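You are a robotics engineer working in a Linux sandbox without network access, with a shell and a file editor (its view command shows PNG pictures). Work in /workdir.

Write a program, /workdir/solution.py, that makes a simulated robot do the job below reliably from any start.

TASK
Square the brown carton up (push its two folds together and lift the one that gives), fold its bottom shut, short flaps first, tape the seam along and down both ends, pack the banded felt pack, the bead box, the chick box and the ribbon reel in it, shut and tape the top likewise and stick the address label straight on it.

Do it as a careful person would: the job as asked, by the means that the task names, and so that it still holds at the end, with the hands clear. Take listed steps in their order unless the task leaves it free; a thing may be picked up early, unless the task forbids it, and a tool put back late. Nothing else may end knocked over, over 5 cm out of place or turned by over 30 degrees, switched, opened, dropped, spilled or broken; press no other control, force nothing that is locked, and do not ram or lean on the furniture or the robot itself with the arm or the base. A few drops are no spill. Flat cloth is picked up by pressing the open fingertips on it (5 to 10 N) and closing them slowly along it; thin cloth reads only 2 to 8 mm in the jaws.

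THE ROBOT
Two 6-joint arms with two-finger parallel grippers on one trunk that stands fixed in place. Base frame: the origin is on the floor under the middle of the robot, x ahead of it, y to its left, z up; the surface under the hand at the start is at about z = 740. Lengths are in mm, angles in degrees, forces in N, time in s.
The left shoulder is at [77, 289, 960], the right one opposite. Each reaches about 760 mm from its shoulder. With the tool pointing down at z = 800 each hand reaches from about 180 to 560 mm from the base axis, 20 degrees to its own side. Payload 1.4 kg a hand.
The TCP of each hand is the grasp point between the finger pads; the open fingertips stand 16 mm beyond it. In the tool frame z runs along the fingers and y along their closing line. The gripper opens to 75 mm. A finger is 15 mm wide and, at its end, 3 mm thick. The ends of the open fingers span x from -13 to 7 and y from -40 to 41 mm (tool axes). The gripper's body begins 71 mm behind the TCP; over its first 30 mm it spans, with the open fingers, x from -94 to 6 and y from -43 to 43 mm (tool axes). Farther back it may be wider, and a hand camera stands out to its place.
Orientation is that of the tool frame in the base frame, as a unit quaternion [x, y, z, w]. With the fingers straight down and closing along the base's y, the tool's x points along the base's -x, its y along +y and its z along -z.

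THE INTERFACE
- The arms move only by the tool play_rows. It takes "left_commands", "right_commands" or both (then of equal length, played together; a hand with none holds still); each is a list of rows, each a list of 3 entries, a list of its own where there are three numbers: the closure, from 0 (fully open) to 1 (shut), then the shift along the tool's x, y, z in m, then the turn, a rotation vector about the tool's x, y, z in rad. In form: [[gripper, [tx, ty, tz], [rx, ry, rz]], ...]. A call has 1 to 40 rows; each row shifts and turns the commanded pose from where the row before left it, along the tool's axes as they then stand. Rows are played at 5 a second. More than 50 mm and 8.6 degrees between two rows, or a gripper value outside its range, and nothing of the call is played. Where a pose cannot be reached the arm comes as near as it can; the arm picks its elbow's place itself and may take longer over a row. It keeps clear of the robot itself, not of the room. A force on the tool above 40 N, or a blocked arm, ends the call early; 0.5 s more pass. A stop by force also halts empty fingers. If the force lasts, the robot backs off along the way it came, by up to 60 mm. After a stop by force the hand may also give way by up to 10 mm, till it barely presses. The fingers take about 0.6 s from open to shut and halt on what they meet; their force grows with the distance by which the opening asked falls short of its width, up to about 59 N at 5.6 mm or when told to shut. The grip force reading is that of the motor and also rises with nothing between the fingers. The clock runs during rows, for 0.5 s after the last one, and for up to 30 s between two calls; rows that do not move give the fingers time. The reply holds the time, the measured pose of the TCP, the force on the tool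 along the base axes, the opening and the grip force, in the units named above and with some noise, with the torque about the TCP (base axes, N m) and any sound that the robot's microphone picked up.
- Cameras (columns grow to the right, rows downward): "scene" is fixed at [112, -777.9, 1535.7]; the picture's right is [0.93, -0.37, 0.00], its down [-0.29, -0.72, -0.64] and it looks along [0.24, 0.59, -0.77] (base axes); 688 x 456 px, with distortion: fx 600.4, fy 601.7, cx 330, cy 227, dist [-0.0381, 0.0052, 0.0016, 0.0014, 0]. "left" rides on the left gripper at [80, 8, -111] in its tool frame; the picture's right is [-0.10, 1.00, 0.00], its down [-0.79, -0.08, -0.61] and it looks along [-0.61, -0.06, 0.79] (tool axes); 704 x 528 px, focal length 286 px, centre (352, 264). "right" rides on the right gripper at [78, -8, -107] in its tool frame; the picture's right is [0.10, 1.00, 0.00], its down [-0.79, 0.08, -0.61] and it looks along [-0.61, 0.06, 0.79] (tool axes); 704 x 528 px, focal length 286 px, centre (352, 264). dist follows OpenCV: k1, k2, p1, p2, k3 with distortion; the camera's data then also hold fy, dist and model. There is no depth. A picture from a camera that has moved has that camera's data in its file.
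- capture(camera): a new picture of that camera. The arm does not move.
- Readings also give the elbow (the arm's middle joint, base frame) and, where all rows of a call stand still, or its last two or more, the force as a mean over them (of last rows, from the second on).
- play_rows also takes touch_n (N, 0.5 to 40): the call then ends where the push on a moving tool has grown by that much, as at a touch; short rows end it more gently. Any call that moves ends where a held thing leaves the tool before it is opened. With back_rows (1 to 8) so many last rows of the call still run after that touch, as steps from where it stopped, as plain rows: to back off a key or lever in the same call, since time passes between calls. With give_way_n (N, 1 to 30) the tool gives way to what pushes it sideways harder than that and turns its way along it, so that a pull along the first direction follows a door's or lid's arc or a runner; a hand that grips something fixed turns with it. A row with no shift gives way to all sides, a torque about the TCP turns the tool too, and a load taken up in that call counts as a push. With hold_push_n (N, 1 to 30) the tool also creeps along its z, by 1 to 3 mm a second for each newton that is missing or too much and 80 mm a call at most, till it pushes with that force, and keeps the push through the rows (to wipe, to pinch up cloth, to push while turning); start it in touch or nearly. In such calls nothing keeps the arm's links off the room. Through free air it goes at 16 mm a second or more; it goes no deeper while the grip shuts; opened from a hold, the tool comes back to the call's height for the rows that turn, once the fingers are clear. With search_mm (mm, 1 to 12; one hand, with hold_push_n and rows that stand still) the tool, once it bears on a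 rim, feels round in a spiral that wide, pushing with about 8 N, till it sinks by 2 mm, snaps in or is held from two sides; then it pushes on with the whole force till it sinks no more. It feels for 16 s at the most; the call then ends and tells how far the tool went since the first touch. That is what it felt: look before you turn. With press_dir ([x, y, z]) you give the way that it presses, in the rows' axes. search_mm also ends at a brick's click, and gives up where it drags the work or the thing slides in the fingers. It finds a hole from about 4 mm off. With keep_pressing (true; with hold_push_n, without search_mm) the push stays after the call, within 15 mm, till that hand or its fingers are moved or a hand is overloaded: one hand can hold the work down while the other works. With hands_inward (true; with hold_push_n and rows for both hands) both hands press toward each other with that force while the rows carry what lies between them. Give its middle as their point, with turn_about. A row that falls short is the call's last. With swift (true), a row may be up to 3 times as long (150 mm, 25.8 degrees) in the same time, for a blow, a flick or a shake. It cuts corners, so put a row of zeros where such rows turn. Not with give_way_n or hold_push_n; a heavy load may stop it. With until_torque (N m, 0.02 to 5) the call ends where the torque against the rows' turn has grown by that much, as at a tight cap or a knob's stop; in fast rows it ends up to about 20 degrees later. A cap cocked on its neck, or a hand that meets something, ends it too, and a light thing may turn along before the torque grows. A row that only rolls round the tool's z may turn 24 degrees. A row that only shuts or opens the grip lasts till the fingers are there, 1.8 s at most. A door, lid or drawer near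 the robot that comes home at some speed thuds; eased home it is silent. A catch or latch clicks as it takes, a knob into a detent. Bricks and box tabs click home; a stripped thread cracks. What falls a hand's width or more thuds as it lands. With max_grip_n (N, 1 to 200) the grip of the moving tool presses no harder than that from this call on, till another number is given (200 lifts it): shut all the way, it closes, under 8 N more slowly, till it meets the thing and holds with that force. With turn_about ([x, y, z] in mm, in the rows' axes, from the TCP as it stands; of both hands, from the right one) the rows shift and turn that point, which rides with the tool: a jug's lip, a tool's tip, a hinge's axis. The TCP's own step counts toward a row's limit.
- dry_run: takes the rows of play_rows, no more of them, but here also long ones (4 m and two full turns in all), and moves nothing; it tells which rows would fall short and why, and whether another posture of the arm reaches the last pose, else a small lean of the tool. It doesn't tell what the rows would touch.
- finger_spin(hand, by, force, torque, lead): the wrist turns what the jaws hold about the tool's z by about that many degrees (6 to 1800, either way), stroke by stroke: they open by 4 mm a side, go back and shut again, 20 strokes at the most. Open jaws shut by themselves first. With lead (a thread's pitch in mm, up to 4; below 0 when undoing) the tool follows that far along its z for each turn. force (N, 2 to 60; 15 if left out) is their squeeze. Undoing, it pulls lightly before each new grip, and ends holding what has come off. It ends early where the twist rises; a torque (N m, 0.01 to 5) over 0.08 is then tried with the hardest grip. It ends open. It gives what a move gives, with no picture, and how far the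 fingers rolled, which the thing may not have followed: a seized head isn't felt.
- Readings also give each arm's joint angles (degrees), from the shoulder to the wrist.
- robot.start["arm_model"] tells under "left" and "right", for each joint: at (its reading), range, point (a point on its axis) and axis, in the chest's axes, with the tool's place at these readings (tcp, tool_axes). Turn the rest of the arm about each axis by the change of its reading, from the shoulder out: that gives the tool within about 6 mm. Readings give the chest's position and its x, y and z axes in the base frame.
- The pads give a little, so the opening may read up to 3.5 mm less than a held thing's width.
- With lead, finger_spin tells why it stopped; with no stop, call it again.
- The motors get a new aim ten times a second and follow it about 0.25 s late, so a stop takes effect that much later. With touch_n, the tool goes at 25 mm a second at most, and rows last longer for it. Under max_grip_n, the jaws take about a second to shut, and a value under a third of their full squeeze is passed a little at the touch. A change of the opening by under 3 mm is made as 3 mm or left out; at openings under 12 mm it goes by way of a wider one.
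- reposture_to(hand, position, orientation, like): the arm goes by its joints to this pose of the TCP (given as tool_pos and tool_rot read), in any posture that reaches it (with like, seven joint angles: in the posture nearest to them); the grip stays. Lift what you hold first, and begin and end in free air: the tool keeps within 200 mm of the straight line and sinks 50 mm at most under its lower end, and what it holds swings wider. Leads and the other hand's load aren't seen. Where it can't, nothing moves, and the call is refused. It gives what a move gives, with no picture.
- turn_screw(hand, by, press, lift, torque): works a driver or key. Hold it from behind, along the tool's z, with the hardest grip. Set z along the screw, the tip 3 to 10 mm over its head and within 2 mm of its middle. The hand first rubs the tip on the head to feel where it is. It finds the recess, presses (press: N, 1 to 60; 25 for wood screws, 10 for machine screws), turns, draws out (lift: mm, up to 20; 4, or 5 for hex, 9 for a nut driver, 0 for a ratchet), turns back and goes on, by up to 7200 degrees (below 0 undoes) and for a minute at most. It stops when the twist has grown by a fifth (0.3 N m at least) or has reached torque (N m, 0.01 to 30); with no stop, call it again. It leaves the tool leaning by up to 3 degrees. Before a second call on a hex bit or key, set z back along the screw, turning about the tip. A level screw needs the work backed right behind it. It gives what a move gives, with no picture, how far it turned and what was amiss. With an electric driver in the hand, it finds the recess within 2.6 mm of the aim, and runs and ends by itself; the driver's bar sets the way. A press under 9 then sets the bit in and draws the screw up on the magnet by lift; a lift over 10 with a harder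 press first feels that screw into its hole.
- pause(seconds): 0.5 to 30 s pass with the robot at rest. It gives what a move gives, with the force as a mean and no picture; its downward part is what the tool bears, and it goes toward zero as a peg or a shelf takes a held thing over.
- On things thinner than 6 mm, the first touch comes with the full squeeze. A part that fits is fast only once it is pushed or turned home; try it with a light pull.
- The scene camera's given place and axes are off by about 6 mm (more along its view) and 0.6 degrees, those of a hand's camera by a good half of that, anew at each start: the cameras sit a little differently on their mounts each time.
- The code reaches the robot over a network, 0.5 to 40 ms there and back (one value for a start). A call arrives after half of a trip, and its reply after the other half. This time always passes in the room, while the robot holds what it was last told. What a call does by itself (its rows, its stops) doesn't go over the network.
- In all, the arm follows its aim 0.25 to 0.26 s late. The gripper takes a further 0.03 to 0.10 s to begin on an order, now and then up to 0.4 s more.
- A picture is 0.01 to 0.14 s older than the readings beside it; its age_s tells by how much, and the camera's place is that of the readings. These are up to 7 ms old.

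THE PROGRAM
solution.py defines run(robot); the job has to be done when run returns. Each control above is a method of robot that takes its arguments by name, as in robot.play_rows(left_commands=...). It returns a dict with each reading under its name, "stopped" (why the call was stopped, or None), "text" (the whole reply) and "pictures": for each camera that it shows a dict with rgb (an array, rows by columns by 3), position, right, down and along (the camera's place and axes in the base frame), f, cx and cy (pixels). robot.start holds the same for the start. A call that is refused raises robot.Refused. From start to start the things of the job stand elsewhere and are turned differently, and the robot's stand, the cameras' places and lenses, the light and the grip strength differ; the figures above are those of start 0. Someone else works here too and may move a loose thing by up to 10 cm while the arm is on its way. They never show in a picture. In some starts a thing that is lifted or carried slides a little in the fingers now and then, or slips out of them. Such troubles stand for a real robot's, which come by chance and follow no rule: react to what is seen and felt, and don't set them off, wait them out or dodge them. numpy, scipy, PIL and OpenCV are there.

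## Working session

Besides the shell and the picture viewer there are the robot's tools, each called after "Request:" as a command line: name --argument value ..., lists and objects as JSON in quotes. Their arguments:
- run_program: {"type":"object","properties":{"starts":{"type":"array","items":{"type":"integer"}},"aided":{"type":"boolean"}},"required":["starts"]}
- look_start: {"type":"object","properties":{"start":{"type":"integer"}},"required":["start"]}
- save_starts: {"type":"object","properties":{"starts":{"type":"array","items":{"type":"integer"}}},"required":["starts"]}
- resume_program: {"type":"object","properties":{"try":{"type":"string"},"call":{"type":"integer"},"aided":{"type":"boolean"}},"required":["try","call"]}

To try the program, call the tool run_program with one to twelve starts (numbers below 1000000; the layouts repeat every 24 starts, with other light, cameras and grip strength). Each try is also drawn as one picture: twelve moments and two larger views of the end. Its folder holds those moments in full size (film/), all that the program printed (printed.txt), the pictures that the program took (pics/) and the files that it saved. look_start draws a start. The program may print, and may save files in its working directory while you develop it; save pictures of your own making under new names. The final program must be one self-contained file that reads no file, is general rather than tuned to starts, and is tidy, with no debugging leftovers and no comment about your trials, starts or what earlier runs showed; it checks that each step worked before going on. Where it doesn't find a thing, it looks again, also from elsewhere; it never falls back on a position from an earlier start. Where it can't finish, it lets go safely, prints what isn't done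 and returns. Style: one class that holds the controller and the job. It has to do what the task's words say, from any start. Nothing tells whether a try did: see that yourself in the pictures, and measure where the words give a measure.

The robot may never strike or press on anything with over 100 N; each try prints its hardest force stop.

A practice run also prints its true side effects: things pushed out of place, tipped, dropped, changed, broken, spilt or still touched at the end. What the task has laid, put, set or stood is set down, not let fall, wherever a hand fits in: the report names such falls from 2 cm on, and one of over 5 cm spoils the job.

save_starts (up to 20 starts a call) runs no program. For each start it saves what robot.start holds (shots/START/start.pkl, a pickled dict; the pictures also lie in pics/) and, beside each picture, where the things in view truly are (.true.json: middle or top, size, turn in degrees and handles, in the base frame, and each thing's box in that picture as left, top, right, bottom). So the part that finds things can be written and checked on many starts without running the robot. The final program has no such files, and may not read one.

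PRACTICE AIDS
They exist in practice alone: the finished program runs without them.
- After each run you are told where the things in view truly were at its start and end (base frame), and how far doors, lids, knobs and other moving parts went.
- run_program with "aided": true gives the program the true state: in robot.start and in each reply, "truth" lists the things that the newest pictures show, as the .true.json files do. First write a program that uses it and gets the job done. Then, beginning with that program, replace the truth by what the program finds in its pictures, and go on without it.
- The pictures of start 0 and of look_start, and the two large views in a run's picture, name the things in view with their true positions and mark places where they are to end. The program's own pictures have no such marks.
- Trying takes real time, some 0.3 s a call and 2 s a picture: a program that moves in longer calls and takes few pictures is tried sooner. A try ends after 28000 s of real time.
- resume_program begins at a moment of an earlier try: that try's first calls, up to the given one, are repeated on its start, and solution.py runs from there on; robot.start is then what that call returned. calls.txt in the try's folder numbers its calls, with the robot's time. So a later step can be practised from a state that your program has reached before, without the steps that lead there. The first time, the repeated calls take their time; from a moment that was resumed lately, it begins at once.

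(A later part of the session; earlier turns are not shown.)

```bash
cd /workdir; cat > solution.py <<'E'
import sys; sys.path.insert(0,'/workdir')
from lib import *
def run(robot):
    g=Rig(robot,CAL1)
    t=g.truth['brown carton']; c=A(*t['centre']); c[2]=740; e=rot(Z,t['yaw'])@X; n=np.cross(Z,e)
    RL=frame(-Z+e*1.0,-n)
    RR=frame(-Z-e*1.0,-n)
    L=c-110*e; Rr=c+260*e
    jgo(g,left=[at(L-12*e+Z*90,RL,g=1),at(L-12*e+Z*25,RL)],right=[at(Rr+12*e+Z*90,RR,g=1),at(Rr+12*e+Z*25,RR)],tag='above')
    z={}
    for h in SIDE:
        g.by(h,(0,0,-40),mm=3,touch_n=3,tag='table'); print(f1(tip(g,h))); z[h]=tip(g,h)[2]-740
    def hold(FL,FR,up,tag,back=0,Fz=0):
        g.move(left=loaded('left',at(L-3*e+Z*z['left'],RL),FL*e-Z*2),right=loaded('right',at(Rr+(3-back)*e+Z*(z['right']+up),RR),-FR*e+Z*Fz),mm=3,deg=1.,tag=tag)
        print('   tips',f1(tip(g,'left')),f1(tip(g,'right')),g.carton())
    g.by('right',(0,0,8))
    g.go('right',at(Rr+12*e+Z*(z['right']+5),RR),(None,),(None,)); print(f1(tip(g,'right')))
    g.snap('left','a0'); g.snap('right','a1')
    for F in (0,1,2,3,5,7,10): hold(F,F,5,'F%d'%F)
    g.snap('left','a2'); g.snap('right','a3')
    for up in (8,12,16,24): hold(10,10,up,'up%d'%up)
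    g.snap('scene','a4'); g.snap('right','a5')
    for F in (13,16,20): hold(F,F,24,'F%d'%F)
    g.snap('scene','a6')
E
```

```text
(no output)
```

Request:
run_program --starts '[1]' --aided true

```text
start 1: the program crashed; ended at 0 s after 0 calls; force stops 0; side effects: none; picture: runs/011_start1/film.png
truly, at the start (base frame, mm): brown carton middle [433.0, -105.0, 742.0], turned -90.0 degrees; banded felt pack middle [288.0, 242.0, 753.0], turned 80.0 degrees; brown carton inside top [391.0, -105.0, 818.0], turned -90.0 degrees; bead box middle [372.0, 131.0, 754.0], turned 160.0 degrees; chick box middle [629.0, 25.0, 757.0], turned 136.0 degrees; ribbon reel middle [415.0, 279.0, 752.0], turned 103.0 degrees; address label middle [588.0, 155.0, 815.0], turned -90.0 degrees; brown carton left bottom flap middle [351.0, -70.0, 748.0], turned to 0.0 degrees (shut 90.0, open 0.0); brown carton front bottom flap middle [347.0, -105.0, 742.0], turned to 0.0 degrees (shut 90.0, open 0.0); brown carton left wall middle [433.0, -70.0, 748.0], turned to 2.0 degrees (shut 90.0, open 0.0); brown carton back bottom flap middle [347.0, -255.0, 751.0], turned to 0.0 degrees (shut 90.0, open 0.0); brown carton back wall middle [433.0, -255.0, 751.0], turned to 178.0 degrees (shut 90.0, open 0.0); brown carton right bottom flap middle [351.0, -290.0, 744.0], turned to -0.0 degrees (shut 90.0, open 0.0); brown carton left top flap middle [515.0, -70.0, 748.0], turned to 0.0 degrees (shut 90.0, open 0.0); brown carton front top flap middle [519.0, -105.0, 742.0], turned to 0.0 degrees (shut 90.0, open 0.0); brown carton right wall middle [433.0, -290.0, 744.0], turned to 2.0 degrees (shut 90.0, open 0.0)
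truly, at the end (base frame, mm): brown carton middle [433.0, -105.0, 742.0], turned -90.0 degrees; banded felt pack middle [288.0, 242.0, 753.0], turned 80.0 degrees; brown carton inside top [391.0, -105.0, 818.0], turned -90.0 degrees; bead box middle [372.0, 131.0, 754.0], turned 160.0 degrees; chick box middle [629.0, 25.0, 757.0], turned 136.0 degrees; ribbon reel middle [415.0, 279.0, 752.0], turned 103.0 degrees; address label middle [588.0, 155.0, 815.0], turned -90.0 degrees; brown carton left bottom flap middle [351.0, -70.0, 748.0], turned to 0.0 degrees (shut 90.0, open 0.0); brown carton front bottom flap middle [347.0, -105.0, 742.0], turned to 0.0 degrees (shut 90.0, open 0.0); brown carton left wall middle [433.0, -70.0, 748.0], turned to 2.0 degrees (shut 90.0, open 0.0); brown carton back bottom flap middle [347.0, -255.0, 751.0], turned to 0.0 degrees (shut 90.0, open 0.0); brown carton back wall middle [433.0, -255.0, 751.0], turned to 178.0 degrees (shut 90.0, open 0.0); brown carton right bottom flap middle [351.0, -290.0, 744.0], turned to -0.0 degrees (shut 90.0, open 0.0); brown carton left top flap middle [515.0, -70.0, 748.0], turned to 0.0 degrees (shut 90.0, open 0.0); brown carton front top flap middle [519.0, -105.0, 742.0], turned to 0.0 degrees (shut 90.0, open 0.0); brown carton right wall middle [433.0, -290.0, 744.0], turned to 2.0 degrees (shut 90.0, open 0.0)
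truly, parts that move: brown carton left bottom flap turns from 90 (shut) to 0 (open) degrees: 0 at the start, 0 to 0 on the way, 0 at the end; brown carton front bottom flap turns from 90 (shut) to 0 (open) degrees: 0 at the start, 0 to 0 on the way, 0 at the end; brown carton left wall turns from 90 (shut) to 0 (open) degrees: 2 at the start, 2 to 2 on the way, 2 at the end; brown carton back bottom flap turns from 90 (shut) to 0 (open) degrees: 0 at the start, 0 to 0 on the way, 0 at the end; brown carton back wall turns from 90 (shut) to 0 (open) degrees: 178 at the start, 178 to 178 on the way, 178 at the end; brown carton right bottom flap turns from 90 (shut) to 0 (open) degrees: -0 at the start, -0 to -0 on the way, -0 at the end; brown carton left top flap turns from 90 (shut) to 0 (open) degrees: 0 at the start, 0 to 0 on the way, 0 at the end; brown carton front top flap turns from 90 (shut) to 0 (open) degrees: 0 at the start, 0 to 0 on the way, 0 at the end
Traceback (most recent call last):
  File "solution.py", line 9, in run
    jgo(g,left=[at(L-12*e+Z*90,RL,g=1),at(L-12*e+Z*25,RL)],right=[at(Rr+12*e+Z*90,RR,g=1),at(Rr+12*e+Z*25,RR)],tag='above')
    ~~~^^^^^^^^^^^^^^^^^^^^^^^^^^^^^^^^^^^^^^^^^^^^^^^^^^^^^^^^^^^^^^^^^^^^^^^^^^^^^^^^^^^^^^^^^^^^^^^^^^^^^^^^^^^^^^^^^^^^
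  File "/workdir/lib.py", line 171, in jgo
    return g.move(**{h:jway(g,h,*w) for h,w in(('left',left),('right',right)) if w},**kw)
                       ~~~~^^^^^^^^
  File "/workdir/lib.py", line 164, in jway
    if m<0: raise RuntimeError('unreachable %s %s %s'%(h,f0(w[0]),q1))
            ^^^^^^^^^^^^^^^^^^^^^^^^^^^^^^^^^^^^^^^^^^^^^^^^^^^^^^^^^^
RuntimeError: unreachable right [430 -388 841] [-25.38166969  67.38546721  45.1921284   96.44562074  49.84532444
 -34.71570576]
```

```bash
cd /workdir; d=$(./last.sh); cat $d/log.txt; sed -i "s#/workdir/runs/009_start0#$(realpath $d)#" /tmp/kp.py; python3 /tmp/kp.py | tail -12; python3 tile.py t 3 0.9 $d/a0.png $d/a1.png $d/a4.png $d/a2.png $d/a3.png $d/a5.png
```

```text
missing /workdir/runs/011_start1/a0.png
missing /workdir/runs/011_start1/a1.png
missing /workdir/runs/011_start1/a4.png
missing /workdir/runs/011_start1/a2.png
missing /workdir/runs/011_start1/a3.png
missing /workdir/runs/011_start1/a5.pngTraceback (most recent call last):
  File "/tmp/kp.py", line 4, in <module>
    raw=pickle.load(open('/workdir/runs/011_start1/raw.pk','rb'))
                    ~~~~^^^^^^^^^^^^^^^^^^^^^^^^^^^^^^^^^^^^^^^^
FileNotFoundError: [Errno 2] No such file or directory: '/workdir/runs/011_start1/raw.pk'
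[ WARN:0@0.006] global loadsave.cpp:275 findDecoder imread_('/workdir/runs/011_start1/a0.png'): can't open/read file: check file path/integrity
[ WARN:0@0.006] global loadsave.cpp:275 findDecoder imread_('/workdir/runs/011_start1/a1.png'): can't open/read file: check file path/integrity
[ WARN:0@0.006] global loadsave.cpp:275 findDecoder imread_('/workdir/runs/011_start1/a4.png'): can't open/read file: check file path/integrity
[ WARN:0@0.006] global loadsave.cpp:275 findDecoder imread_('/workdir/runs/011_start1/a2.png'): can't open/read file: check file path/integrity
[ WARN:0@0.006] global loadsave.cpp:275 findDecoder imread_('/workdir/runs/011_start1/a3.png'): can't open/read file: check file path/integrity
[ WARN:0@0.006] global loadsave.cpp:275 findDecoder imread_('/workdir/runs/011_start1/a5.png'): can't open/read file: check file path/integrity
Traceback (most recent call last):
  File "/workdir/tile.py", line 14, in <module>
    H=max(i.shape[0] for i in ims); W=max(i.shape[1] for i in ims)
ValueError: max() iterable argument is empty
```

View /workdir/v/t.png

```text
The path /workdir/v/t.png does not exist. Please provide a valid path.
```

```bash
cd /workdir; cat > fake.py <<'E'
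"kinematic mock: python3 fake.py START [file]"
import sys,pickle,json,os,runpy,glob
sys.path.insert(0,'/workdir'); k=int(sys.argv[1]); f=os.path.abspath(sys.argv[2] if len(sys.argv)>2 else 'solution.py')
os.makedirs('/tmp/fk',exist_ok=True); os.chdir('/tmp/fk')
from lib import *
import lib
class Fake:
    class Refused(Exception): pass
    def __init__(s):
        s.start=pickle.load(open('/workdir/shots/%d/start.pkl'%k,'rb')); T={}
        for j in glob.glob('/workdir/shots/%d/pics/*.true.json'%k):
            for t in json.load(open(j))['things']: T[t['name']]=t
        s.start['truth']=list(T.values()); s.r=dict(s.start); s.r['stopped']=None
        s.P={h:fk0(h,np.delete(np.array(s.start[h+'_joint angles'],float),2)) for h in SIDE}
    def play_rows(s,**kw):
        r=dict(s.r); r['stopped']=None; r.pop('pictures',None)
        for h in SIDE:
            for i,(g,t,w) in enumerate(kw.get(h+'_commands',[])):
                assert np.linalg.norm(t)<=.05 and np.linalg.norm(w)<=.1501,(t,w)
                p,R=s.P[h]; p=p+R@A(*t)*1000; R=R@Rot.from_rotvec(w).as_matrix(); q,m=ik0(h,p,R)
                if m<0: r[h+' hand out of reach']=(i,f0(p),q); break
                s.P[h]=(p,R); r[h+'_joint angles']=list(np.insert(q,2,0)); r[h+'_grip_width']=75*(1-g)
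                p1,R1=fk(h,q)
                if 'touch_n' in kw and (p1+R1@TIP)[2]<740: r['stopped']="stopped in row %d row's line asked"%(i+1); break
        r['t']+=.5+.2*max(len(kw.get(h+'_commands',[])) for h in SIDE); s.r={a:b for a,b in r.items() if 'reach' not in a}; return r
    def pause(s,seconds): return s.r
    def capture(s,camera): return dict(s.r,pictures={camera:dict(s.start['pictures'][camera])})
runpy.run_path(f)['run'](Fake())
E
sed -i 's/RL=frame(-Z+e\*1.0,-n)/RL=frame(-Z+e*1.0+.1*n,-n)/; s/RR=frame(-Z-e\*1.0,-n)/RR=frame(-Z-e*1.0+.2*n,-n)/; s/Z\*90/Z*60/g' solution.py; python3 fake.py 1 2>&1 | grep -v tips | cut -c1-150
```

```text
   3.5 above L p[429 28 776] e[-0.0 -0.0 -0.0] 0.0° F[0 0 -1] w0.0 R p[428 -388 776] e[0.0 -0.0 -0.0] 0.0° F[0 0 0] w0.0  {arm_model: {'left': {'at': 
   6.8 table L p[429 28 750] e[-0.0 -0.0 14.3] 0.0° F[0 0 -1] w0.0 stopped in row 9 r {arm_model: {'left': {'at': [28.06, 10.66, 0.0, 89.9, 79.4, 89.7
[433.0 17.0 739.3]
  10.1 table R p[428 -388 750] e[0.0 -0.0 14.3] 0.0° F[0 0 0] w0.0 stopped in row 9 r {arm_model: {'left': {'at': [28.06, 10.66, 0.0, 89.9, 79.4, 89.7
[433.0 -377.0 739.3]
  10.8  R p[428 -388 758] e[0.0 -0.0 -0.0] 0.0° F[0 0 0] w0.0  {arm_model: {'left': {'at': [28.06, 10.66, 0.0, 89.9, 79.4, 89.7, 28.0], 'range': [[-14
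  11.9  R p[428 -388 755] e[0.0 -0.0 -0.0] 0.0° F[0 0 0] w0.0  {arm_model: {'left': {'at': [28.06, 10.66, 0.0, 89.9, 79.4, 89.7, 28.0], 'range': [[-14
[433.0 -377.0 744.3]
  13.2 F0 L p[425 24 741] e[-0.0 -0.0 -0.0] 0.0° F[0 0 -1] w0.0 R p[428 -379 755] e[0.0 -0.0 0.0] 0.0° F[0 0 0] w0.0  {arm_model: {'left': {'at': [28.
  14.1 F1 L p[425 20 743] e[0.0 -0.0 -0.0] 0.0° F[0 0 -1] w0.0 R p[427 -374 757] e[-0.0 0.0 0.0] 0.0° F[0 0 0] w0.0  {arm_model: {'left': {'at': [28.0
  15.0 F2 L p[425 17 746] e[-0.0 -0.0 -0.0] 0.0° F[0 0 -1] w0.0 R p[426 -370 758] e[0.0 -0.0 0.0] 0.0° F[0 0 0] w0.0  {arm_model: {'left': {'at': [28.
  15.9 F3 L p[424 13 748] e[-0.0 -0.0 -0.0] 0.0° F[0 0 -1] w0.0 R p[425 -366 759] e[0.0 -0.0 0.0] 0.0° F[0 0 0] w0.0  {arm_model: {'left': {'at': [28.
  17.2 F5 L p[424 6 753] e[-0.0 -0.0 -0.0] 0.0° F[0 0 -1] w0.0 R p[423 -357 763] e[-0.0 -0.0 0.0] 0.0° F[0 0 0] w0.0  {arm_model: {'left': {'at': [28.
  18.5 F7 L p[423 -1 757] e[-0.0 -0.0 -0.0] 0.0° F[0 0 -1] w0.0 R p[421 -349 766] e[0.0 -0.0 0.0] 0.0° F[0 0 0] w0.0  {arm_model: {'left': {'at': [28.
  20.0 F10 L p[421 -11 764] e[-0.0 0.0 -0.0] 0.0° F[0 0 -1] w0.0 R p[419 -337 771] e[0.0 0.0 0.0] 0.0° F[0 0 0] w0.0  {arm_model: {'left': {'at': [28.
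  20.9 up8 L p[421 -11 764] e[-0.0 0.0 -0.0] 0.0° F[0 0 -1] w0.0 R p[419 -337 774] e[-0.0 0.0 -0.0] 0.0° F[0 0 0] w0.0  {arm_model: {'left': {'at': [2
  21.8 up12 L p[421 -11 764] e[-0.0 0.0 -0.0] 0.0° F[0 0 -1] w0.0 R p[419 -337 778] e[0.0 -0.0 0.0] 0.0° F[0 0 0] w0.0  {arm_model: {'left': {'at': [2
  22.7 up16 L p[421 -11 764] e[-0.0 0.0 -0.0] 0.0° F[0 0 -1] w0.0 R p[419 -337 782] e[0.0 -0.0 0.0] 0.0° F[0 0 0] w0.0  {arm_model: {'left': {'at': [2
  23.8 up24 L p[421 -11 764] e[-0.0 0.0 -0.0] 0.0° F[0 0 -1] w0.0 R p[419 -337 790] e[-0.0 -0.0 0.0] 0.0° F[0 0 0] w0.0  {arm_model: {'left': {'at': [
  25.3 F13 L p[419 -21 772] e[0.0 -0.0 0.0] 0.0° F[0 0 -1] w0.0 R p[417 -325 796] e[0.0 -0.0 -0.0] 0.0° F[0 0 0] w0.0  {arm_model: {'left': {'at': [28
  26.8 F16 L p[416 -31 779] e[-0.0 -0.0 -0.0] 0.0° F[0 0 -1] w0.0 R p[415 -314 801] e[-0.0 -0.0 0.0] 0.0° F[0 0 0] w0.0  {arm_model: {'left': {'at': [
  28.5 F20 L p[412 -44 789] e[-0.0 -0.0 -0.0] 0.0° F[0 0 -1] w0.0 R p[412 -300 809] e[-0.0 0.0 0.0] 0.0° F[0 0 0] w0.0  {arm_model: {'left': {'at': [2
```

```bash
cd /workdir; sed -i "s/r.pop('pictures',None)/r.pop('pictures',None); r.pop('arm_model',None)/" fake.py
```

```text
(no output)
```

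Request:
run_program --starts '[1]' --aided true

```text
start 1: the program ran to its end; ended at 27 s after 26 calls; force stops 0; side effects: none; picture: runs/012_start1/film.png
truly, at the start (base frame, mm): brown carton middle [433.0, -105.0, 742.0], turned -90.0 degrees; banded felt pack middle [288.0, 242.0, 753.0], turned 80.0 degrees; brown carton inside top [391.0, -105.0, 818.0], turned -90.0 degrees; bead box middle [372.0, 131.0, 754.0], turned 160.0 degrees; chick box middle [629.0, 25.0, 757.0], turned 136.0 degrees; ribbon reel middle [415.0, 279.0, 752.0], turned 103.0 degrees; address label middle [588.0, 155.0, 815.0], turned -90.0 degrees; brown carton left bottom flap middle [351.0, -70.0, 748.0], turned to 0.0 degrees (shut 90.0, open 0.0); brown carton front bottom flap middle [347.0, -105.0, 742.0], turned to 0.0 degrees (shut 90.0, open 0.0); brown carton left wall middle [433.0, -70.0, 748.0], turned to 2.0 degrees (shut 90.0, open 0.0); brown carton back bottom flap middle [347.0, -255.0, 751.0], turned to 0.0 degrees (shut 90.0, open 0.0); brown carton back wall middle [433.0, -255.0, 751.0], turned to 178.0 degrees (shut 90.0, open 0.0); brown carton right bottom flap middle [351.0, -290.0, 744.0], turned to -0.0 degrees (shut 90.0, open 0.0); brown carton left top flap middle [515.0, -70.0, 748.0], turned to 0.0 degrees (shut 90.0, open 0.0); brown carton front top flap middle [519.0, -105.0, 742.0], turned to 0.0 degrees (shut 90.0, open 0.0); brown carton right wall middle [433.0, -290.0, 744.0], turned to 2.0 degrees (shut 90.0, open 0.0)
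truly, at the end (base frame, mm): brown carton middle [432.0, -118.0, 742.0], turned -89.0 degrees; banded felt pack middle [288.0, 242.0, 753.0], turned 80.0 degrees; brown carton inside top [389.0, -118.0, 818.0], turned -89.0 degrees; bead box middle [372.0, 131.0, 754.0], turned 160.0 degrees; chick box middle [629.0, 25.0, 757.0], turned 136.0 degrees; ribbon reel middle [415.0, 279.0, 752.0], turned 103.0 degrees; address label middle [588.0, 155.0, 815.0], turned -90.0 degrees; brown carton left wall middle [431.0, -82.0, 748.0], turned to 2.0 degrees (shut 90.0, open 0.0); brown carton right wall middle [435.0, -303.0, 744.0], turned to 2.0 degrees (shut 90.0, open 0.0); brown carton back wall middle [434.0, -267.0, 751.0], turned to 178.0 degrees (shut 90.0, open 0.0); brown carton left bottom flap middle [349.0, -84.0, 748.0], turned to 0.0 degrees (shut 90.0, open 0.0); brown carton right bottom flap middle [352.0, -304.0, 744.0], turned to -0.0 degrees (shut 90.0, open 0.0); brown carton back bottom flap middle [348.0, -269.0, 751.0], turned to 0.0 degrees (shut 90.0, open 0.0); brown carton left top flap middle [513.0, -81.0, 748.0], turned to 0.0 degrees (shut 90.0, open 0.0); brown carton front bottom flap middle [345.0, -119.0, 742.0], turned to 0.0 degrees (shut 90.0, open 0.0); brown carton front top flap middle [518.0, -116.0, 742.0], turned to 0.0 degrees (shut 90.0, open 0.0)
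truly, parts that move: brown carton left bottom flap turns from 90 (shut) to 0 (open) degrees: 0 at the start, 0 to 0 on the way, 0 at the end; brown carton front bottom flap turns from 90 (shut) to 0 (open) degrees: 0 at the start, 0 to 0 on the way, 0 at the end; brown carton left wall turns from 90 (shut) to 0 (open) degrees: 2 at the start, 2 to 2 on the way, 2 at the end; brown carton back bottom flap turns from 90 (shut) to 0 (open) degrees: 0 at the start, 0 to 0 on the way, 0 at the end; brown carton back wall turns from 90 (shut) to 0 (open) degrees: 178 at the start, 178 to 178 on the way, 178 at the end; brown carton right bottom flap turns from 90 (shut) to 0 (open) degrees: -0 at the start, -0 to -0 on the way, -0 at the end; brown carton left top flap turns from 90 (shut) to 0 (open) degrees: 0 at the start, 0 to 0 on the way, 0 at the end; brown carton front top flap turns from 90 (shut) to 0 (open) degrees: 0 at the start, 0 to 0 on the way, 0 at the end
```

```bash
cd /workdir; d=$(./last.sh); cat $d/log.txt; sed -i "s#/workdir/runs/011_start1#$(realpath $d)#" /tmp/kp.py; python3 /tmp/kp.py | tail -12; python3 tile.py t 3 0.9 $d/a0.png $d/a1.png $d/a4.png $d/a2.png $d/a3.png $d/a5.png
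```

```text
   3.6 above L p[430 29 780] e[0.7 1.2 3.9] 0.8° F[-0 -1 0] w0.0 R p[428 -388 780] e[0.5 -0.4 4.1] 0.4° F[-0 -0 1] w0.0 
   6.7 table L p[429 29 747] e[-0.2 0.6 10.6] 0.3° F[0 0 0] w0.0 stopped in row 13 
[432.9 17.6 735.6]
   8.6 table R p[428 -387 770] e[0.6 1.0 33.7] 0.5° F[1 -1 0] w0.0 stopped in row 7 (
[433.5 -376.0 758.6]
   9.3  R p[427 -387 771] e[-1.0 1.0 -4.1] 0.8° F[-0 -0 0] w0.0 
  10.4  R p[428 -387 772] e[-0.0 0.6 -2.7] 0.7° F[-0 0 -0] w0.0 
[432.8 -376.4 760.8]
  11.8 F0 L p[429 26 746] e[3.8 2.4 8.9] 1.3° F[-1 3 4] w0.0 R p[426 -382 773] e[-1.7 -3.4 -1.9] 0.7° F[1 -1 -1] w0.0 
   tips [433.0 15.1 735.2] [431.2 -371.4 761.6]         lw:2 rw:2 | [433 -105 742] yaw -90.0 tilt 0
  12.7 F1 L p[426 19 746] e[1.0 -1.3 6.5] 0.9° F[-1 -0 1] w0.0 R p[426 -378 776] e[-0.5 -3.7 -0.1] 0.9° F[1 -1 -1] w0.0 
   tips [429.9 7.8 735.1] [431.5 -367.3 764.9]         lw:2 rw:2 | [433 -105 742] yaw -90.0 tilt 0
  13.6 F2 L p[427 17 747] e[2.4 0.8 4.9] 1.0° F[-0 -1 -0] w0.0 R p[426 -373 776] e[-0.2 -2.4 -1.2] 0.7° F[0 0 -1] w0.0 
   tips [431.2 6.2 735.9] [430.8 -361.5 765.4]         lw:2 rw:2 | [433 -105 742] yaw -90.0 tilt 0
  14.5 F3 L p[427 15 748] e[2.4 2.2 3.2] 0.9° F[2 -1 -0] w0.0 R p[424 -368 778] e[-1.3 -1.7 -1.0] 0.9° F[-0 2 0] w0.0 
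   tips [430.9 3.9 736.5] [428.7 -356.3 767.2]         lw:2 rw:2 | [433 -106 742] yaw -90.0 tilt 0
  15.9 F5 L p[424 9 749] e[-0.2 2.8 -0.3] 0.9° F[0 1 1] w0.0 R p[423 -360 782] e[-0.9 -2.6 0.4] 0.8° F[-2 1 -1] w0.0 
   tips [427.5 -2.7 737.8] [427.3 -348.5 772.0]         lw:2 rw:2 | [432 -111 742] yaw -89.0 tilt 0
  17.2 F7 L p[422 2 752] e[-0.6 2.5 -1.6] 0.8° F[0 0 0] w0.0 R p[422 -351 786] e[0.2 -2.1 0.8] 0.6° F[-1 0 -0] w0.0 
   tips [426.1 -10.2 741.5] [426.7 -339.4 776.0]         lw:2 rw:2 | [432 -117 742] yaw -89.0 tilt 0
  18.7 F10 L p[421 -10 760] e[-0.1 1.1 -1.2] 0.6° F[0 -1 -1] w0.0 R p[419 -339 792] e[-0.2 -2.4 1.7] 0.6° F[-1 1 -0] w0.0 
   tips [424.8 -22.5 749.6] [423.6 -327.1 782.6]         lw:2 rw:2 | [432 -118 742] yaw -89.0 tilt 0
  19.7 up8 L p[421 -11 760] e[-0.6 0.4 -1.2] 0.5° F[0 1 -0] w0.0 R p[420 -340 794] e[0.6 -2.7 0.4] 0.6° F[-2 2 -1] w0.0 
   tips [424.3 -23.1 749.6] [424.5 -327.5 784.3]         lw:2 rw:2 | [432 -118 742] yaw -89.0 tilt 0
  20.7 up12 L p[421 -11 760] e[-0.6 0.4 -1.2] 0.5° F[-1 0 0] w0.0 R p[419 -339 796] e[-0.6 -1.6 -1.7] 0.9° F[2 -3 0] w0.0 
   tips [424.3 -23.1 749.6] [423.4 -326.5 786.2]         lw:2 rw:2 | [432 -118 742] yaw -89.0 tilt 0
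  21.6 up16 L p[421 -11 760] e[-0.6 0.4 -1.2] 0.5° F[-1 0 0] w0.0 R p[419 -338 799] e[-0.5 -0.7 -2.2] 0.7° F[-0 0 -0] w0.0 
   tips [424.3 -23.1 749.6] [423.7 -325.6 789.9]         lw:2 rw:2 | [432 -118 742] yaw -89.0 tilt 0
  22.7 up24 L p[421 -11 760] e[-0.6 0.4 -1.2] 0.5° F[-0 0 0] w0.0 R p[418 -338 808] e[-1.8 -0.9 -1.9] 0.9° F[-1 -0 0] w0.0 
   tips [424.3 -23.1 749.6] [422.6 -325.9 798.3]         lw:2 rw:2 | [432 -118 742] yaw -89.0 tilt 0
  24.3 F13 L p[419 -19 766] e[0.0 2.0 -2.3] 0.5° F[-2 1 -0] w0.0 R p[419 -327 815] e[0.8 -1.1 -0.1] 0.8° F[0 -0 -0] w0.0 
   tips [422.6 -32.0 756.4] [422.9 -314.2 806.0]         lw:2 rw:2 | [432 -118 742] yaw -89.0 tilt 0
  25.8 F16 L p[415 -30 773] e[-1.0 1.3 -2.7] 0.6° F[1 -0 -1] w0.0 R p[416 -316 822] e[0.3 -1.3 1.2] 0.8° F[-1 -0 0] w0.0 
   tips [418.7 -42.8 763.9] [420.2 -302.9 813.5]         lw:2 rw:2 | [432 -118 742] yaw -89.0 tilt 0
  27.5 F20 L p[410 -42 783] e[-1.9 2.1 -2.9] 0.4° F[0 1 0] w0.0 R p[414 -302 831] e[0.7 -1.9 1.9] 0.5° F[-3 1 1] w0.0 
   tips [413.2 -55.2 774.4] [417.9 -288.7 822.8]         lw:2 rw:2 | [432 -118 742] yaw -89.0 tilt 0
r [0.0 -0.5 0.7 -0.6 -0.7 -0.2] [0.94 0.54 0.81 0.40 -0.03 0.04] [2 -3 0]
l [-0.1 0.3 -0.8 0.9 -0.5 -0.3] [-0.06 0.04 -0.15 -0.10 0.09 -0.03] [-1 0 0]
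r [-0.1 -0.3 0.3 -0.1 -0.6 -0.2] [-0.01 -0.13 -0.08 0.00 -0.02 -0.01] [-0 0 -0]
l [-0.1 0.3 -0.8 0.9 -0.5 -0.3] [-0.05 -0.05 -0.12 -0.08 0.01 -0.02] [-0 0 0]
r [0.0 -0.4 0.4 -0.6 -0.6 -0.1] [0.19 -0.05 -0.09 -0.05 -0.14 0.01] [-1 -0 0]
l [0.1 0.1 -0.8 1.0 -0.3 0.0] [-0.01 -0.61 -0.79 -0.37 0.01 0.00] [-2 1 -0]
r [-0.1 -0.1 0.6 -0.2 -0.7 -0.3] [0.03 -0.13 -0.02 0.06 -0.02 0.02] [0 -0 -0]
l [-0.0 0.1 -0.7 0.7 -0.6 0.0] [0.22 -0.24 0.14 0.14 -0.23 0.06] [1 -0 -1]
r [-0.1 0.1 0.6 -0.5 -0.8 -0.1] [0.04 -0.10 -0.21 -0.11 -0.14 0.04] [-1 -0 0]
l [0.1 -0.0 -0.6 0.2 -0.2 0.1] [0.22 0.09 -0.01 -0.02 0.01 -0.00] [0 1 0]
r [0.1 0.0 0.8 -0.7 -0.6 -0.0] [-0.51 -0.06 -0.68 -0.54 -0.10 -0.03] [-3 1 1]
[np.float64(30.075301051010918), np.float64(13.249277850789763), np.float64(-3.5265389459491425), np.float64(0.6830493003380309), np.float64(6.2612644232360095), np.float64(2.561519598215043)]
```

View /workdir/v/t.png

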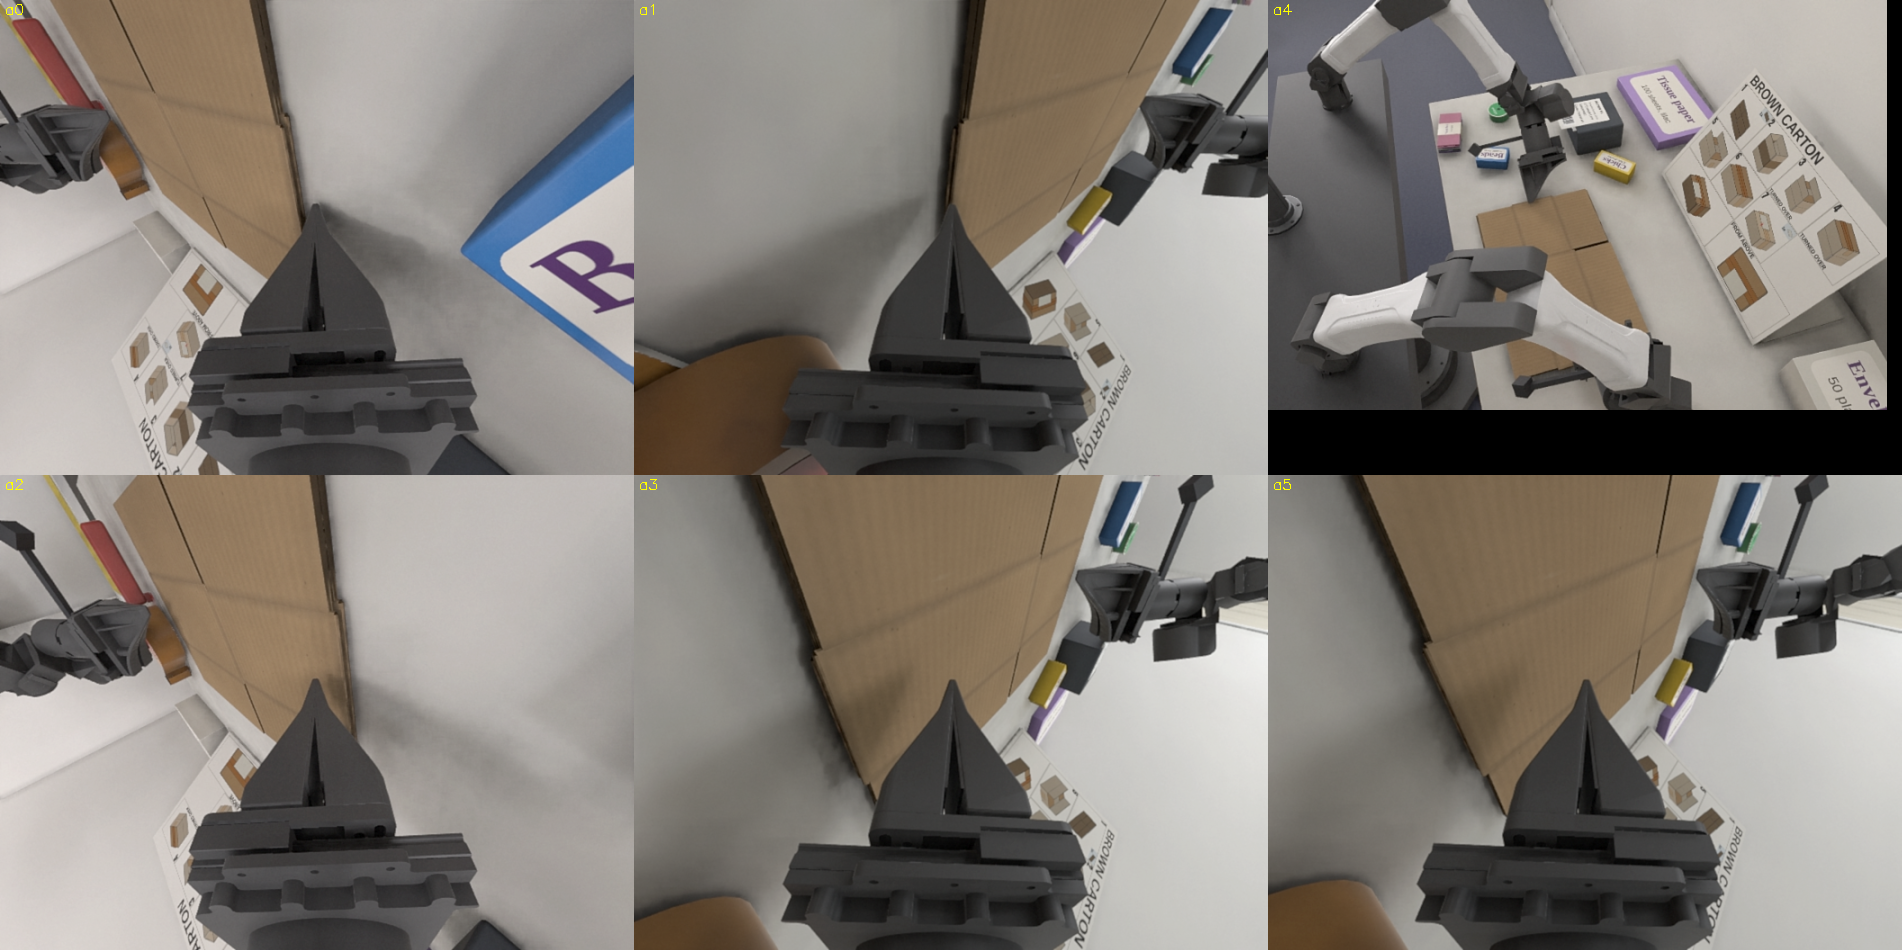

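```bash
cd /workdir; cat > solution.py <<'E'
import sys; sys.path.insert(0,'/workdir')
from lib import *
def run(robot):
    g=Rig(robot,CAL1)
    t=g.truth['brown carton']; c=A(*t['centre']); c[2]=740; e=rot(Z,t['yaw'])@X; n=np.cross(Z,e)
    RL=frame(-Z+e*.6,-n)
    RR=frame(-Z-e*.2,-n)
    L=c-110*e; Rr=c+260*e
    jgo(g,left=[at(L-12*e+Z*60,RL,g=1),at(L-12*e+Z*25,RL)],right=[at(Rr+12*e+Z*60,RR,g=1),at(Rr+12*e+Z*25,RR)],tag='above')
    z={}
    for h in SIDE:
        g.by(h,(0,0,-40),mm=3,touch_n=3,tag='table'); print(f1(tip(g,h))); z[h]=tip(g,h)[2]-740
    def hold(FL,FR,up,tag,back=0,Fz=0):
        g.move(left=loaded('left',at(L-3*e+Z*z['left'],RL),FL*e-Z*2),right=loaded('right',at(Rr+(3-back)*e+Z*(z['right']+up),RR),-FR*e+Z*Fz),mm=3,deg=1.,tag=tag)
        print('   tips',f1(tip(g,'left')),f1(tip(g,'right')),'%.1f %.1f'%(angle(g.pose('left')[1],RL),angle(g.pose('right')[1],RR)),g.carton())
    for F in (0,2,4,7,10): hold(F,F,0,'F%d'%F,Fz=-1)
    g.snap('left','a0'); g.snap('right','a1')
    for up in (4,8,12,18): hold(10,10,up,'up%d'%up)
    g.snap('left','a2'); g.snap('right','a3')
    for F in (13,16,20,24): hold(F,F,18,'F%d'%F)
    g.snap('scene','a4'); g.snap('right','a5')
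E
python3 fake.py 1 2>&1 | grep -E "!!|Error|reach" | cut -c1-150
```

```text
(no output)
```

Request:
run_program --starts '[1]' --aided true

```text
start 1: the program ran to its end; ended at 29 s after 22 calls; force stops 0; side effects: post carton is still touched; post carton right is still touched; picture: runs/013_start1/film.png
truly, at the start (base frame, mm): brown carton middle [433.0, -105.0, 742.0], turned -90.0 degrees; banded felt pack middle [288.0, 242.0, 753.0], turned 80.0 degrees; brown carton inside top [391.0, -105.0, 818.0], turned -90.0 degrees; bead box middle [372.0, 131.0, 754.0], turned 160.0 degrees; chick box middle [629.0, 25.0, 757.0], turned 136.0 degrees; ribbon reel middle [415.0, 279.0, 752.0], turned 103.0 degrees; address label middle [588.0, 155.0, 815.0], turned -90.0 degrees; brown carton left bottom flap middle [351.0, -70.0, 748.0], turned to 0.0 degrees (shut 90.0, open 0.0); brown carton front bottom flap middle [347.0, -105.0, 742.0], turned to 0.0 degrees (shut 90.0, open 0.0); brown carton left wall middle [433.0, -70.0, 748.0], turned to 2.0 degrees (shut 90.0, open 0.0); brown carton back bottom flap middle [347.0, -255.0, 751.0], turned to 0.0 degrees (shut 90.0, open 0.0); brown carton back wall middle [433.0, -255.0, 751.0], turned to 178.0 degrees (shut 90.0, open 0.0); brown carton right bottom flap middle [351.0, -290.0, 744.0], turned to -0.0 degrees (shut 90.0, open 0.0); brown carton left top flap middle [515.0, -70.0, 748.0], turned to 0.0 degrees (shut 90.0, open 0.0); brown carton front top flap middle [519.0, -105.0, 742.0], turned to 0.0 degrees (shut 90.0, open 0.0); brown carton right wall middle [433.0, -290.0, 744.0], turned to 2.0 degrees (shut 90.0, open 0.0)
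truly, at the end (base frame, mm): brown carton middle [433.0, -104.0, 747.0], turned -90.0 degrees; banded felt pack middle [288.0, 242.0, 753.0], turned 80.0 degrees; brown carton inside top [391.0, -99.0, 824.0], turned -90.0 degrees; bead box middle [372.0, 131.0, 754.0], turned 160.0 degrees; chick box middle [629.0, 25.0, 757.0], turned 136.0 degrees; ribbon reel middle [415.0, 279.0, 752.0], turned 103.0 degrees; address label middle [588.0, 155.0, 815.0], turned -90.0 degrees; brown carton right wall middle [431.0, -288.0, 760.0], turned to 2.0 degrees (shut 90.0, open 0.0); brown carton left wall middle [433.0, -68.0, 752.0], turned to 2.0 degrees (shut 90.0, open 0.0); brown carton right bottom flap middle [349.0, -288.0, 760.0], turned to -0.0 degrees (shut 90.0, open 0.0); brown carton back wall middle [432.0, -253.0, 764.0], turned to 178.0 degrees (shut 90.0, open 0.0); brown carton left top flap middle [515.0, -69.0, 752.0], turned to 0.0 degrees (shut 90.0, open 0.0); brown carton left bottom flap middle [351.0, -67.0, 752.0], turned to 0.0 degrees (shut 90.0, open 0.0); brown carton back bottom flap middle [345.0, -252.0, 764.0], turned to 0.0 degrees (shut 90.0, open 0.0); brown carton back top flap middle [518.0, -253.0, 764.0], turned to 0.0 degrees (shut 90.0, open 0.0); brown carton front top flap middle [519.0, -104.0, 747.0], turned to 0.0 degrees (shut 90.0, open 0.0)
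truly, parts that move: brown carton left bottom flap turns from 90 (shut) to 0 (open) degrees: 0 at the start, 0 to 0 on the way, 0 at the end; brown carton front bottom flap turns from 90 (shut) to 0 (open) degrees: 0 at the start, 0 to 0 on the way, 0 at the end; brown carton left wall turns from 90 (shut) to 0 (open) degrees: 2 at the start, 2 to 2 on the way, 2 at the end; brown carton back bottom flap turns from 90 (shut) to 0 (open) degrees: 0 at the start, 0 to 0 on the way, 0 at the end; brown carton back wall turns from 90 (shut) to 0 (open) degrees: 178 at the start, 178 to 178 on the way, 178 at the end; brown carton right bottom flap turns from 90 (shut) to 0 (open) degrees: -0 at the start, -0 to -0 on the way, -0 at the end; brown carton left top flap turns from 90 (shut) to 0 (open) degrees: 0 at the start, 0 to 0 on the way, 0 at the end; brown carton front top flap turns from 90 (shut) to 0 (open) degrees: 0 at the start, 0 to 0 on the way, 0 at the end
```

```bash
cd /workdir; d=$(./last.sh); cat $d/log.txt; sed -i "s#/workdir/runs/012_start1#$(realpath $d)#" /tmp/kp.py; python3 /tmp/kp.py | tail -9; python3 tile.py t 3 0.8 $d/a0.png $d/a1.png $d/a4.png $d/a2.png $d/a3.png $d/a5.png
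```

```text
   3.6 above L p[431 27 784] e[0.8 1.4 5.1] 0.4° F[0 -1 0] w0.0 R p[432 -380 785] e[1.8 -0.3 4.3] 0.4° F[-0 -0 1] w0.0 
   6.7 table L p[431 25 749] e[0.7 -0.7 10.2] 0.1° F[0 0 0] w0.0 stopped in row 13 
[433.7 16.4 735.2]
   9.9 table R p[431 -380 756] e[1.1 -0.2 15.3] 0.4° F[1 0 0] w0.0 stopped in row 13 
[434.2 -377.2 740.3]
  11.2 F0 L p[431 23 749] e[4.1 1.9 8.0] 0.7° F[-3 3 4] w0.0 R p[432 -378 756] e[2.4 -6.1 2.1] 0.7° F[1 -1 2] w0.0 
   tips [433.8 14.8 734.9] [434.9 -374.6 739.9] 1.0 0.7         lw:2 rw:2 | [433 -105 742] yaw -90.0 tilt 0
  12.5 F2 L p[431 12 750] e[3.6 1.0 4.2] 0.8° F[2 -0 0] w0.0 R p[432 -369 756] e[3.9 -8.6 1.8] 2.1° F[1 -2 0] w0.0 
   tips [434.1 4.2 735.8] [434.7 -366.1 740.4] 0.8 0.7         lw:2 rw:2 | [433 -105 742] yaw -90.0 tilt 0
  13.8 F4 L p[429 12 748] e[1.7 9.8 -1.7] 2.1° F[1 3 1] w0.0 R p[431 -369 756] e[5.5 -18.4 1.0] 4.0° F[0 -3 2] w0.0 
   tips [432.5 3.7 734.7] [434.4 -365.2 740.6] 0.6 0.6         lw:2 rw:2 | [433 -105 742] yaw -90.0 tilt 0
  15.5 F7 L p[430 12 749] e[1.8 23.0 -8.4] 5.1° F[2 5 1] w0.0 R p[431 -367 756] e[7.8 -32.7 -1.0] 7.0° F[0 -6 2] w0.0 
   tips [432.8 3.3 735.6] [433.6 -363.7 740.6] 0.6 0.8         lw:2 rw:2 | [433 -104 742] yaw -90.0 tilt 0
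  17.2 F10 L p[429 11 750] e[1.8 35.5 -16.1] 7.8° F[-1 9 1] w0.0 R p[431 -367 757] e[11.3 -47.7 -3.3] 10.1° F[-1 -10 -0] w0.0 
   tips [432.3 2.3 736.0] [434.0 -363.2 741.1] 1.0 1.0         lw:2 rw:2 | [433 -104 742] yaw -90.0 tilt 0
  18.5 up4 L p[429 11 750] e[1.8 35.5 -16.1] 7.8° F[-1 10 2] w0.0 R p[431 -367 759] e[10.7 -48.0 -7.9] 10.2° F[2 -10 -2] w0.0 
   tips [432.3 2.3 736.0] [434.1 -363.2 743.0] 1.0 1.0         lw:2 rw:2 | [433 -104 742] yaw -90.0 tilt 0
  19.4 up8 L p[429 11 750] e[1.8 35.5 -16.1] 7.8° F[0 9 1] w0.0 R p[430 -367 762] e[9.3 -47.9 -9.0] 10.3° F[0 -10 -1] w0.0 
   tips [432.3 2.3 736.0] [432.8 -363.2 745.9] 1.0 0.9         lw:2 rw:2 | [433 -104 743] yaw -90.0 tilt 1
  20.4 up12 L p[429 11 750] e[1.8 35.5 -16.1] 7.8° F[-1 9 1] w0.0 R p[429 -366 766] e[8.8 -47.8 -8.5] 10.3° F[-1 -10 -1] w0.0 
   tips [432.3 2.3 736.0] [432.4 -363.1 750.4] 1.0 0.9         lw:2 rw:2 | [433 -104 745] yaw -90.0 tilt 1
  21.5 up18 L p[429 11 750] e[1.8 35.5 -16.1] 7.8° F[-1 10 2] w0.0 R p[429 -366 770] e[8.1 -47.7 -10.4] 10.1° F[-1 -10 -1] w0.0 
   tips [432.3 2.3 736.0] [431.7 -362.9 754.6] 1.0 1.1         lw:2 rw:2 | [433 -104 746] yaw -90.0 tilt 2
  23.3 F13 L p[430 9 751] e[3.2 47.3 -23.2] 10.9° F[2 11 1] w0.0 R p[429 -365 773] e[11.3 -61.4 -11.3] 13.2° F[-0 -13 -0] w0.0 
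   tips [432.5 1.0 737.1] [431.7 -361.5 757.0] 1.0 1.2         lw:2 rw:2 | [433 -104 747] yaw -90.0 tilt 3
  25.0 F16 L p[430 9 751] e[4.9 59.7 -32.1] 13.9° F[1 14 1] w0.0 R p[429 -364 774] e[14.9 -75.1 -13.4] 16.4° F[0 -15 -1] w0.0 
   tips [432.5 0.7 737.0] [432.0 -360.3 758.9] 1.1 1.4         lw:2 rw:2 | [433 -104 747] yaw -90.0 tilt 3
  27.0 F20 L p[429 8 751] e[7.2 74.8 -43.9] 17.5° F[-2 21 2] w0.0 R p[429 -363 776] e[19.6 -93.8 -17.6] 20.5° F[0 -20 1] w0.0 
   tips [431.5 -0.6 737.3] [432.0 -359.7 760.7] 1.5 1.7         lw:2 rw:2 | [433 -104 748] yaw -90.0 tilt 3
  28.9 F24 L p[429 7 751] e[11.6 89.4 -56.1] 21.6° F[1 22 2] w0.0 R p[428 -362 776] e[23.4 -110.7 -24.9] 24.7° F[-0 -25 1] w0.0 
   tips [431.6 -1.5 737.7] [431.2 -358.1 760.4] 1.6 1.9         lw:2 rw:2 | [433 -104 747] yaw -90.0 tilt 3
l [2.9 -0.4 -0.5 -6.5 -8.1 2.3] [4.46 -0.25 -0.97 -0.76 -1.32 0.41] [2 11 1]
r [3.3 0.2 0.6 4.2 -12.0 3.0] [4.66 0.35 0.87 0.68 -2.18 0.59] [-0 -13 -0]
l [3.8 -0.6 -0.9 -7.9 -10.2 2.9] [5.67 -0.64 -1.76 -1.29 -1.73 0.51] [1 14 1]
r [4.0 0.6 0.7 5.2 -14.9 3.8] [5.56 0.44 1.12 0.86 -2.58 0.66] [0 -15 -1]
l [4.8 -0.6 -1.8 -9.4 -12.8 3.7] [7.06 -1.67 -3.72 -2.51 -2.23 0.73] [-2 21 2]
r [5.2 0.8 1.4 5.9 -18.7 4.8] [7.67 1.26 1.88 1.15 -3.42 0.76] [0 -20 1]
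l [5.8 -0.9 -2.2 -11.6 -15.8 4.5] [8.64 -0.91 -2.64 -1.94 -2.60 0.78] [1 22 2]
r [6.2 1.1 1.1 7.6 -22.5 5.6] [9.26 1.25 1.99 1.21 -4.22 1.10] [-0 -25 1]
[np.float64(84.96525094528576), np.float64(65.65968814787921), np.float64(82.6619036355062), np.float64(10.655359384231733), np.float64(10.268180329770725), np.float64(10.281811870581548)]
```

View /workdir/v/t.png

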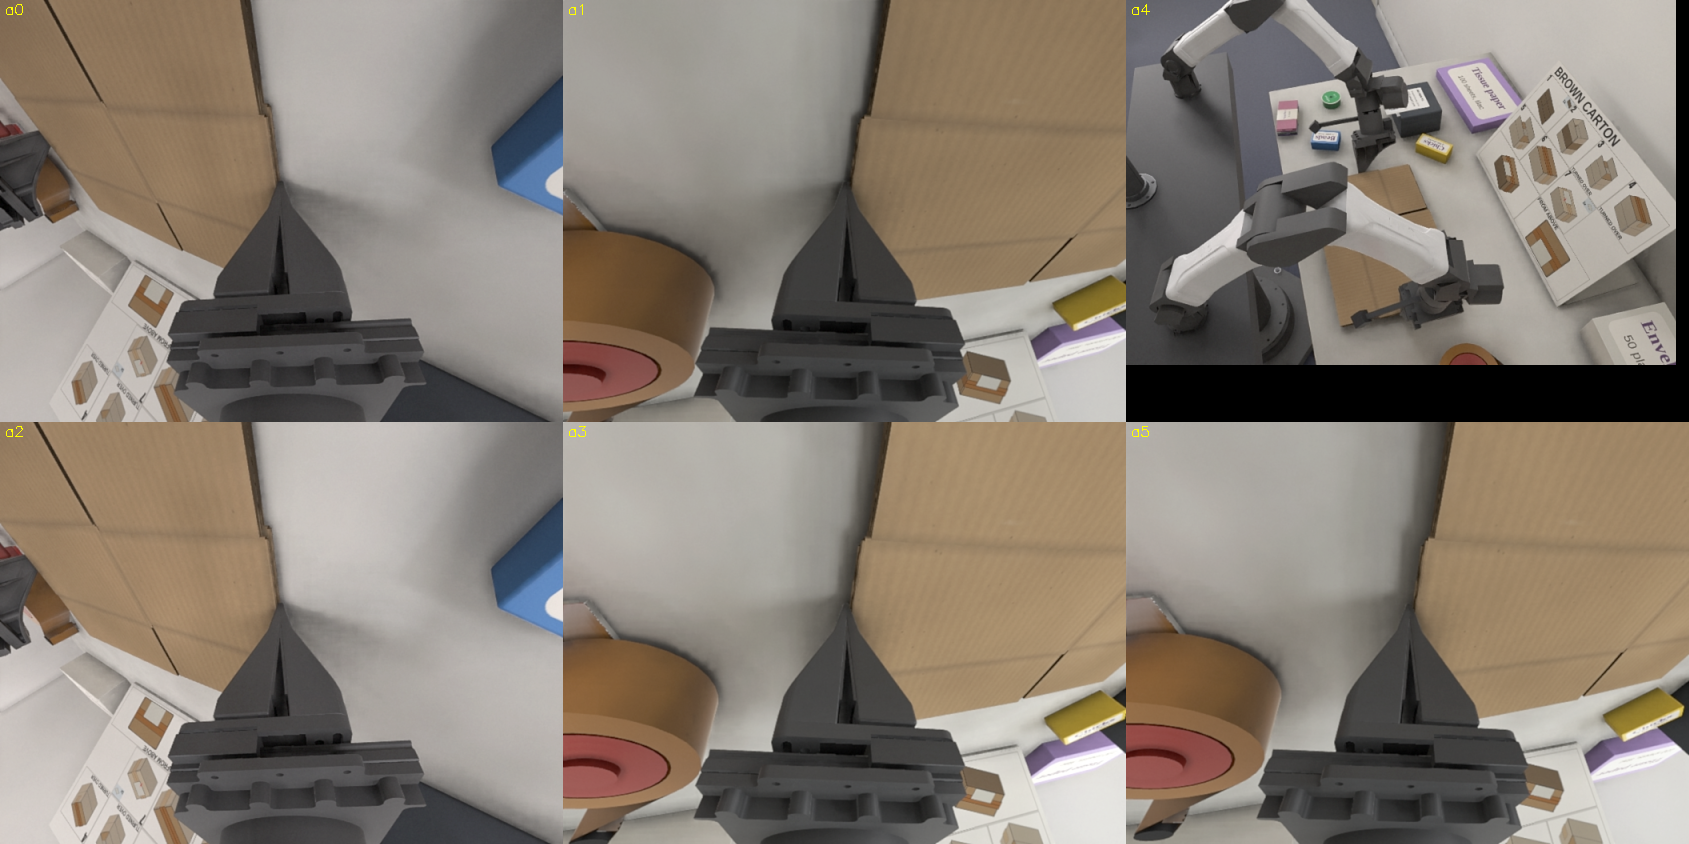

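```bash
cd /workdir; cat > solution.py <<'E'
import sys; sys.path.insert(0,'/workdir')
from lib import *
def run(robot):
    g=Rig(robot,CAL1)
    t=g.truth['brown carton']; c=A(*t['centre']); c[2]=740; e=rot(Z,t['yaw'])@X; n=np.cross(Z,e)
    RL=frame(-Z+e*.75,-n)
    RR=frame(-Z-e*.55+.05*n,-n)
    L=c-110*e; Rr=c+260*e
    jgo(g,left=[at(L-12*e+Z*60,RL,g=1),at(L-12*e+Z*25,RL)],right=[at(Rr+12*e+Z*50,RR,g=1),at(Rr+12*e+Z*25,RR)],tag='above')
    z={}
    for h in SIDE:
        g.by(h,(0,0,-40),mm=3,touch_n=3,tag='table'); print(f1(tip(g,h))); z[h]=tip(g,h)[2]-740
    dz=0
    g.go('right',at(Rr+10*e+Z*(z['right']+6),RR))
    for i in range(5):
        err=740+z['right']+6-tip(g,'right')[2]; print('err',err)
        if abs(err)<.5: break
        dz+=err*.8; g.go('right',at(Rr+10*e+Z*(z['right']+6+dz),RR))
    def hold(F,up,tag,back=0,Fz=0):
        g.move(left=loaded('left',at(L-3*e+Z*z['left'],RL),F*e-Z*2),right=loaded('right',at(Rr+(2-back)*e+Z*(z['right']+up),RR),-F*e+Z*Fz),mm=5,deg=1.5,tag=tag)
        print('   tips',f1(tip(g,'left')),f1(tip(g,'right')),'%.1f %.1f'%(angle(g.pose('left')[1],RL),angle(g.pose('right')[1],RR)),g.carton())
    for F in (0,2,4,10): hold(F,6+dz*(F<1),'F%d'%F)
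    g.snap('left','a0'); g.snap('right','a1')
    for up in (14,22): hold(10,up,'up%d'%up)
    for F in (16,22,28,33): hold(F,22,'F%d'%F)
    g.snap('left','a2'); g.snap('right','a3')
    for up in (32,45): hold(33,up,'up%d'%up)
    g.snap('scene','a4'); g.snap('right','a5')
E
python3 fake.py 1 2>&1 | grep -E "!!|Error|reach" | cut -c1-150
```

```text
(no output)
```

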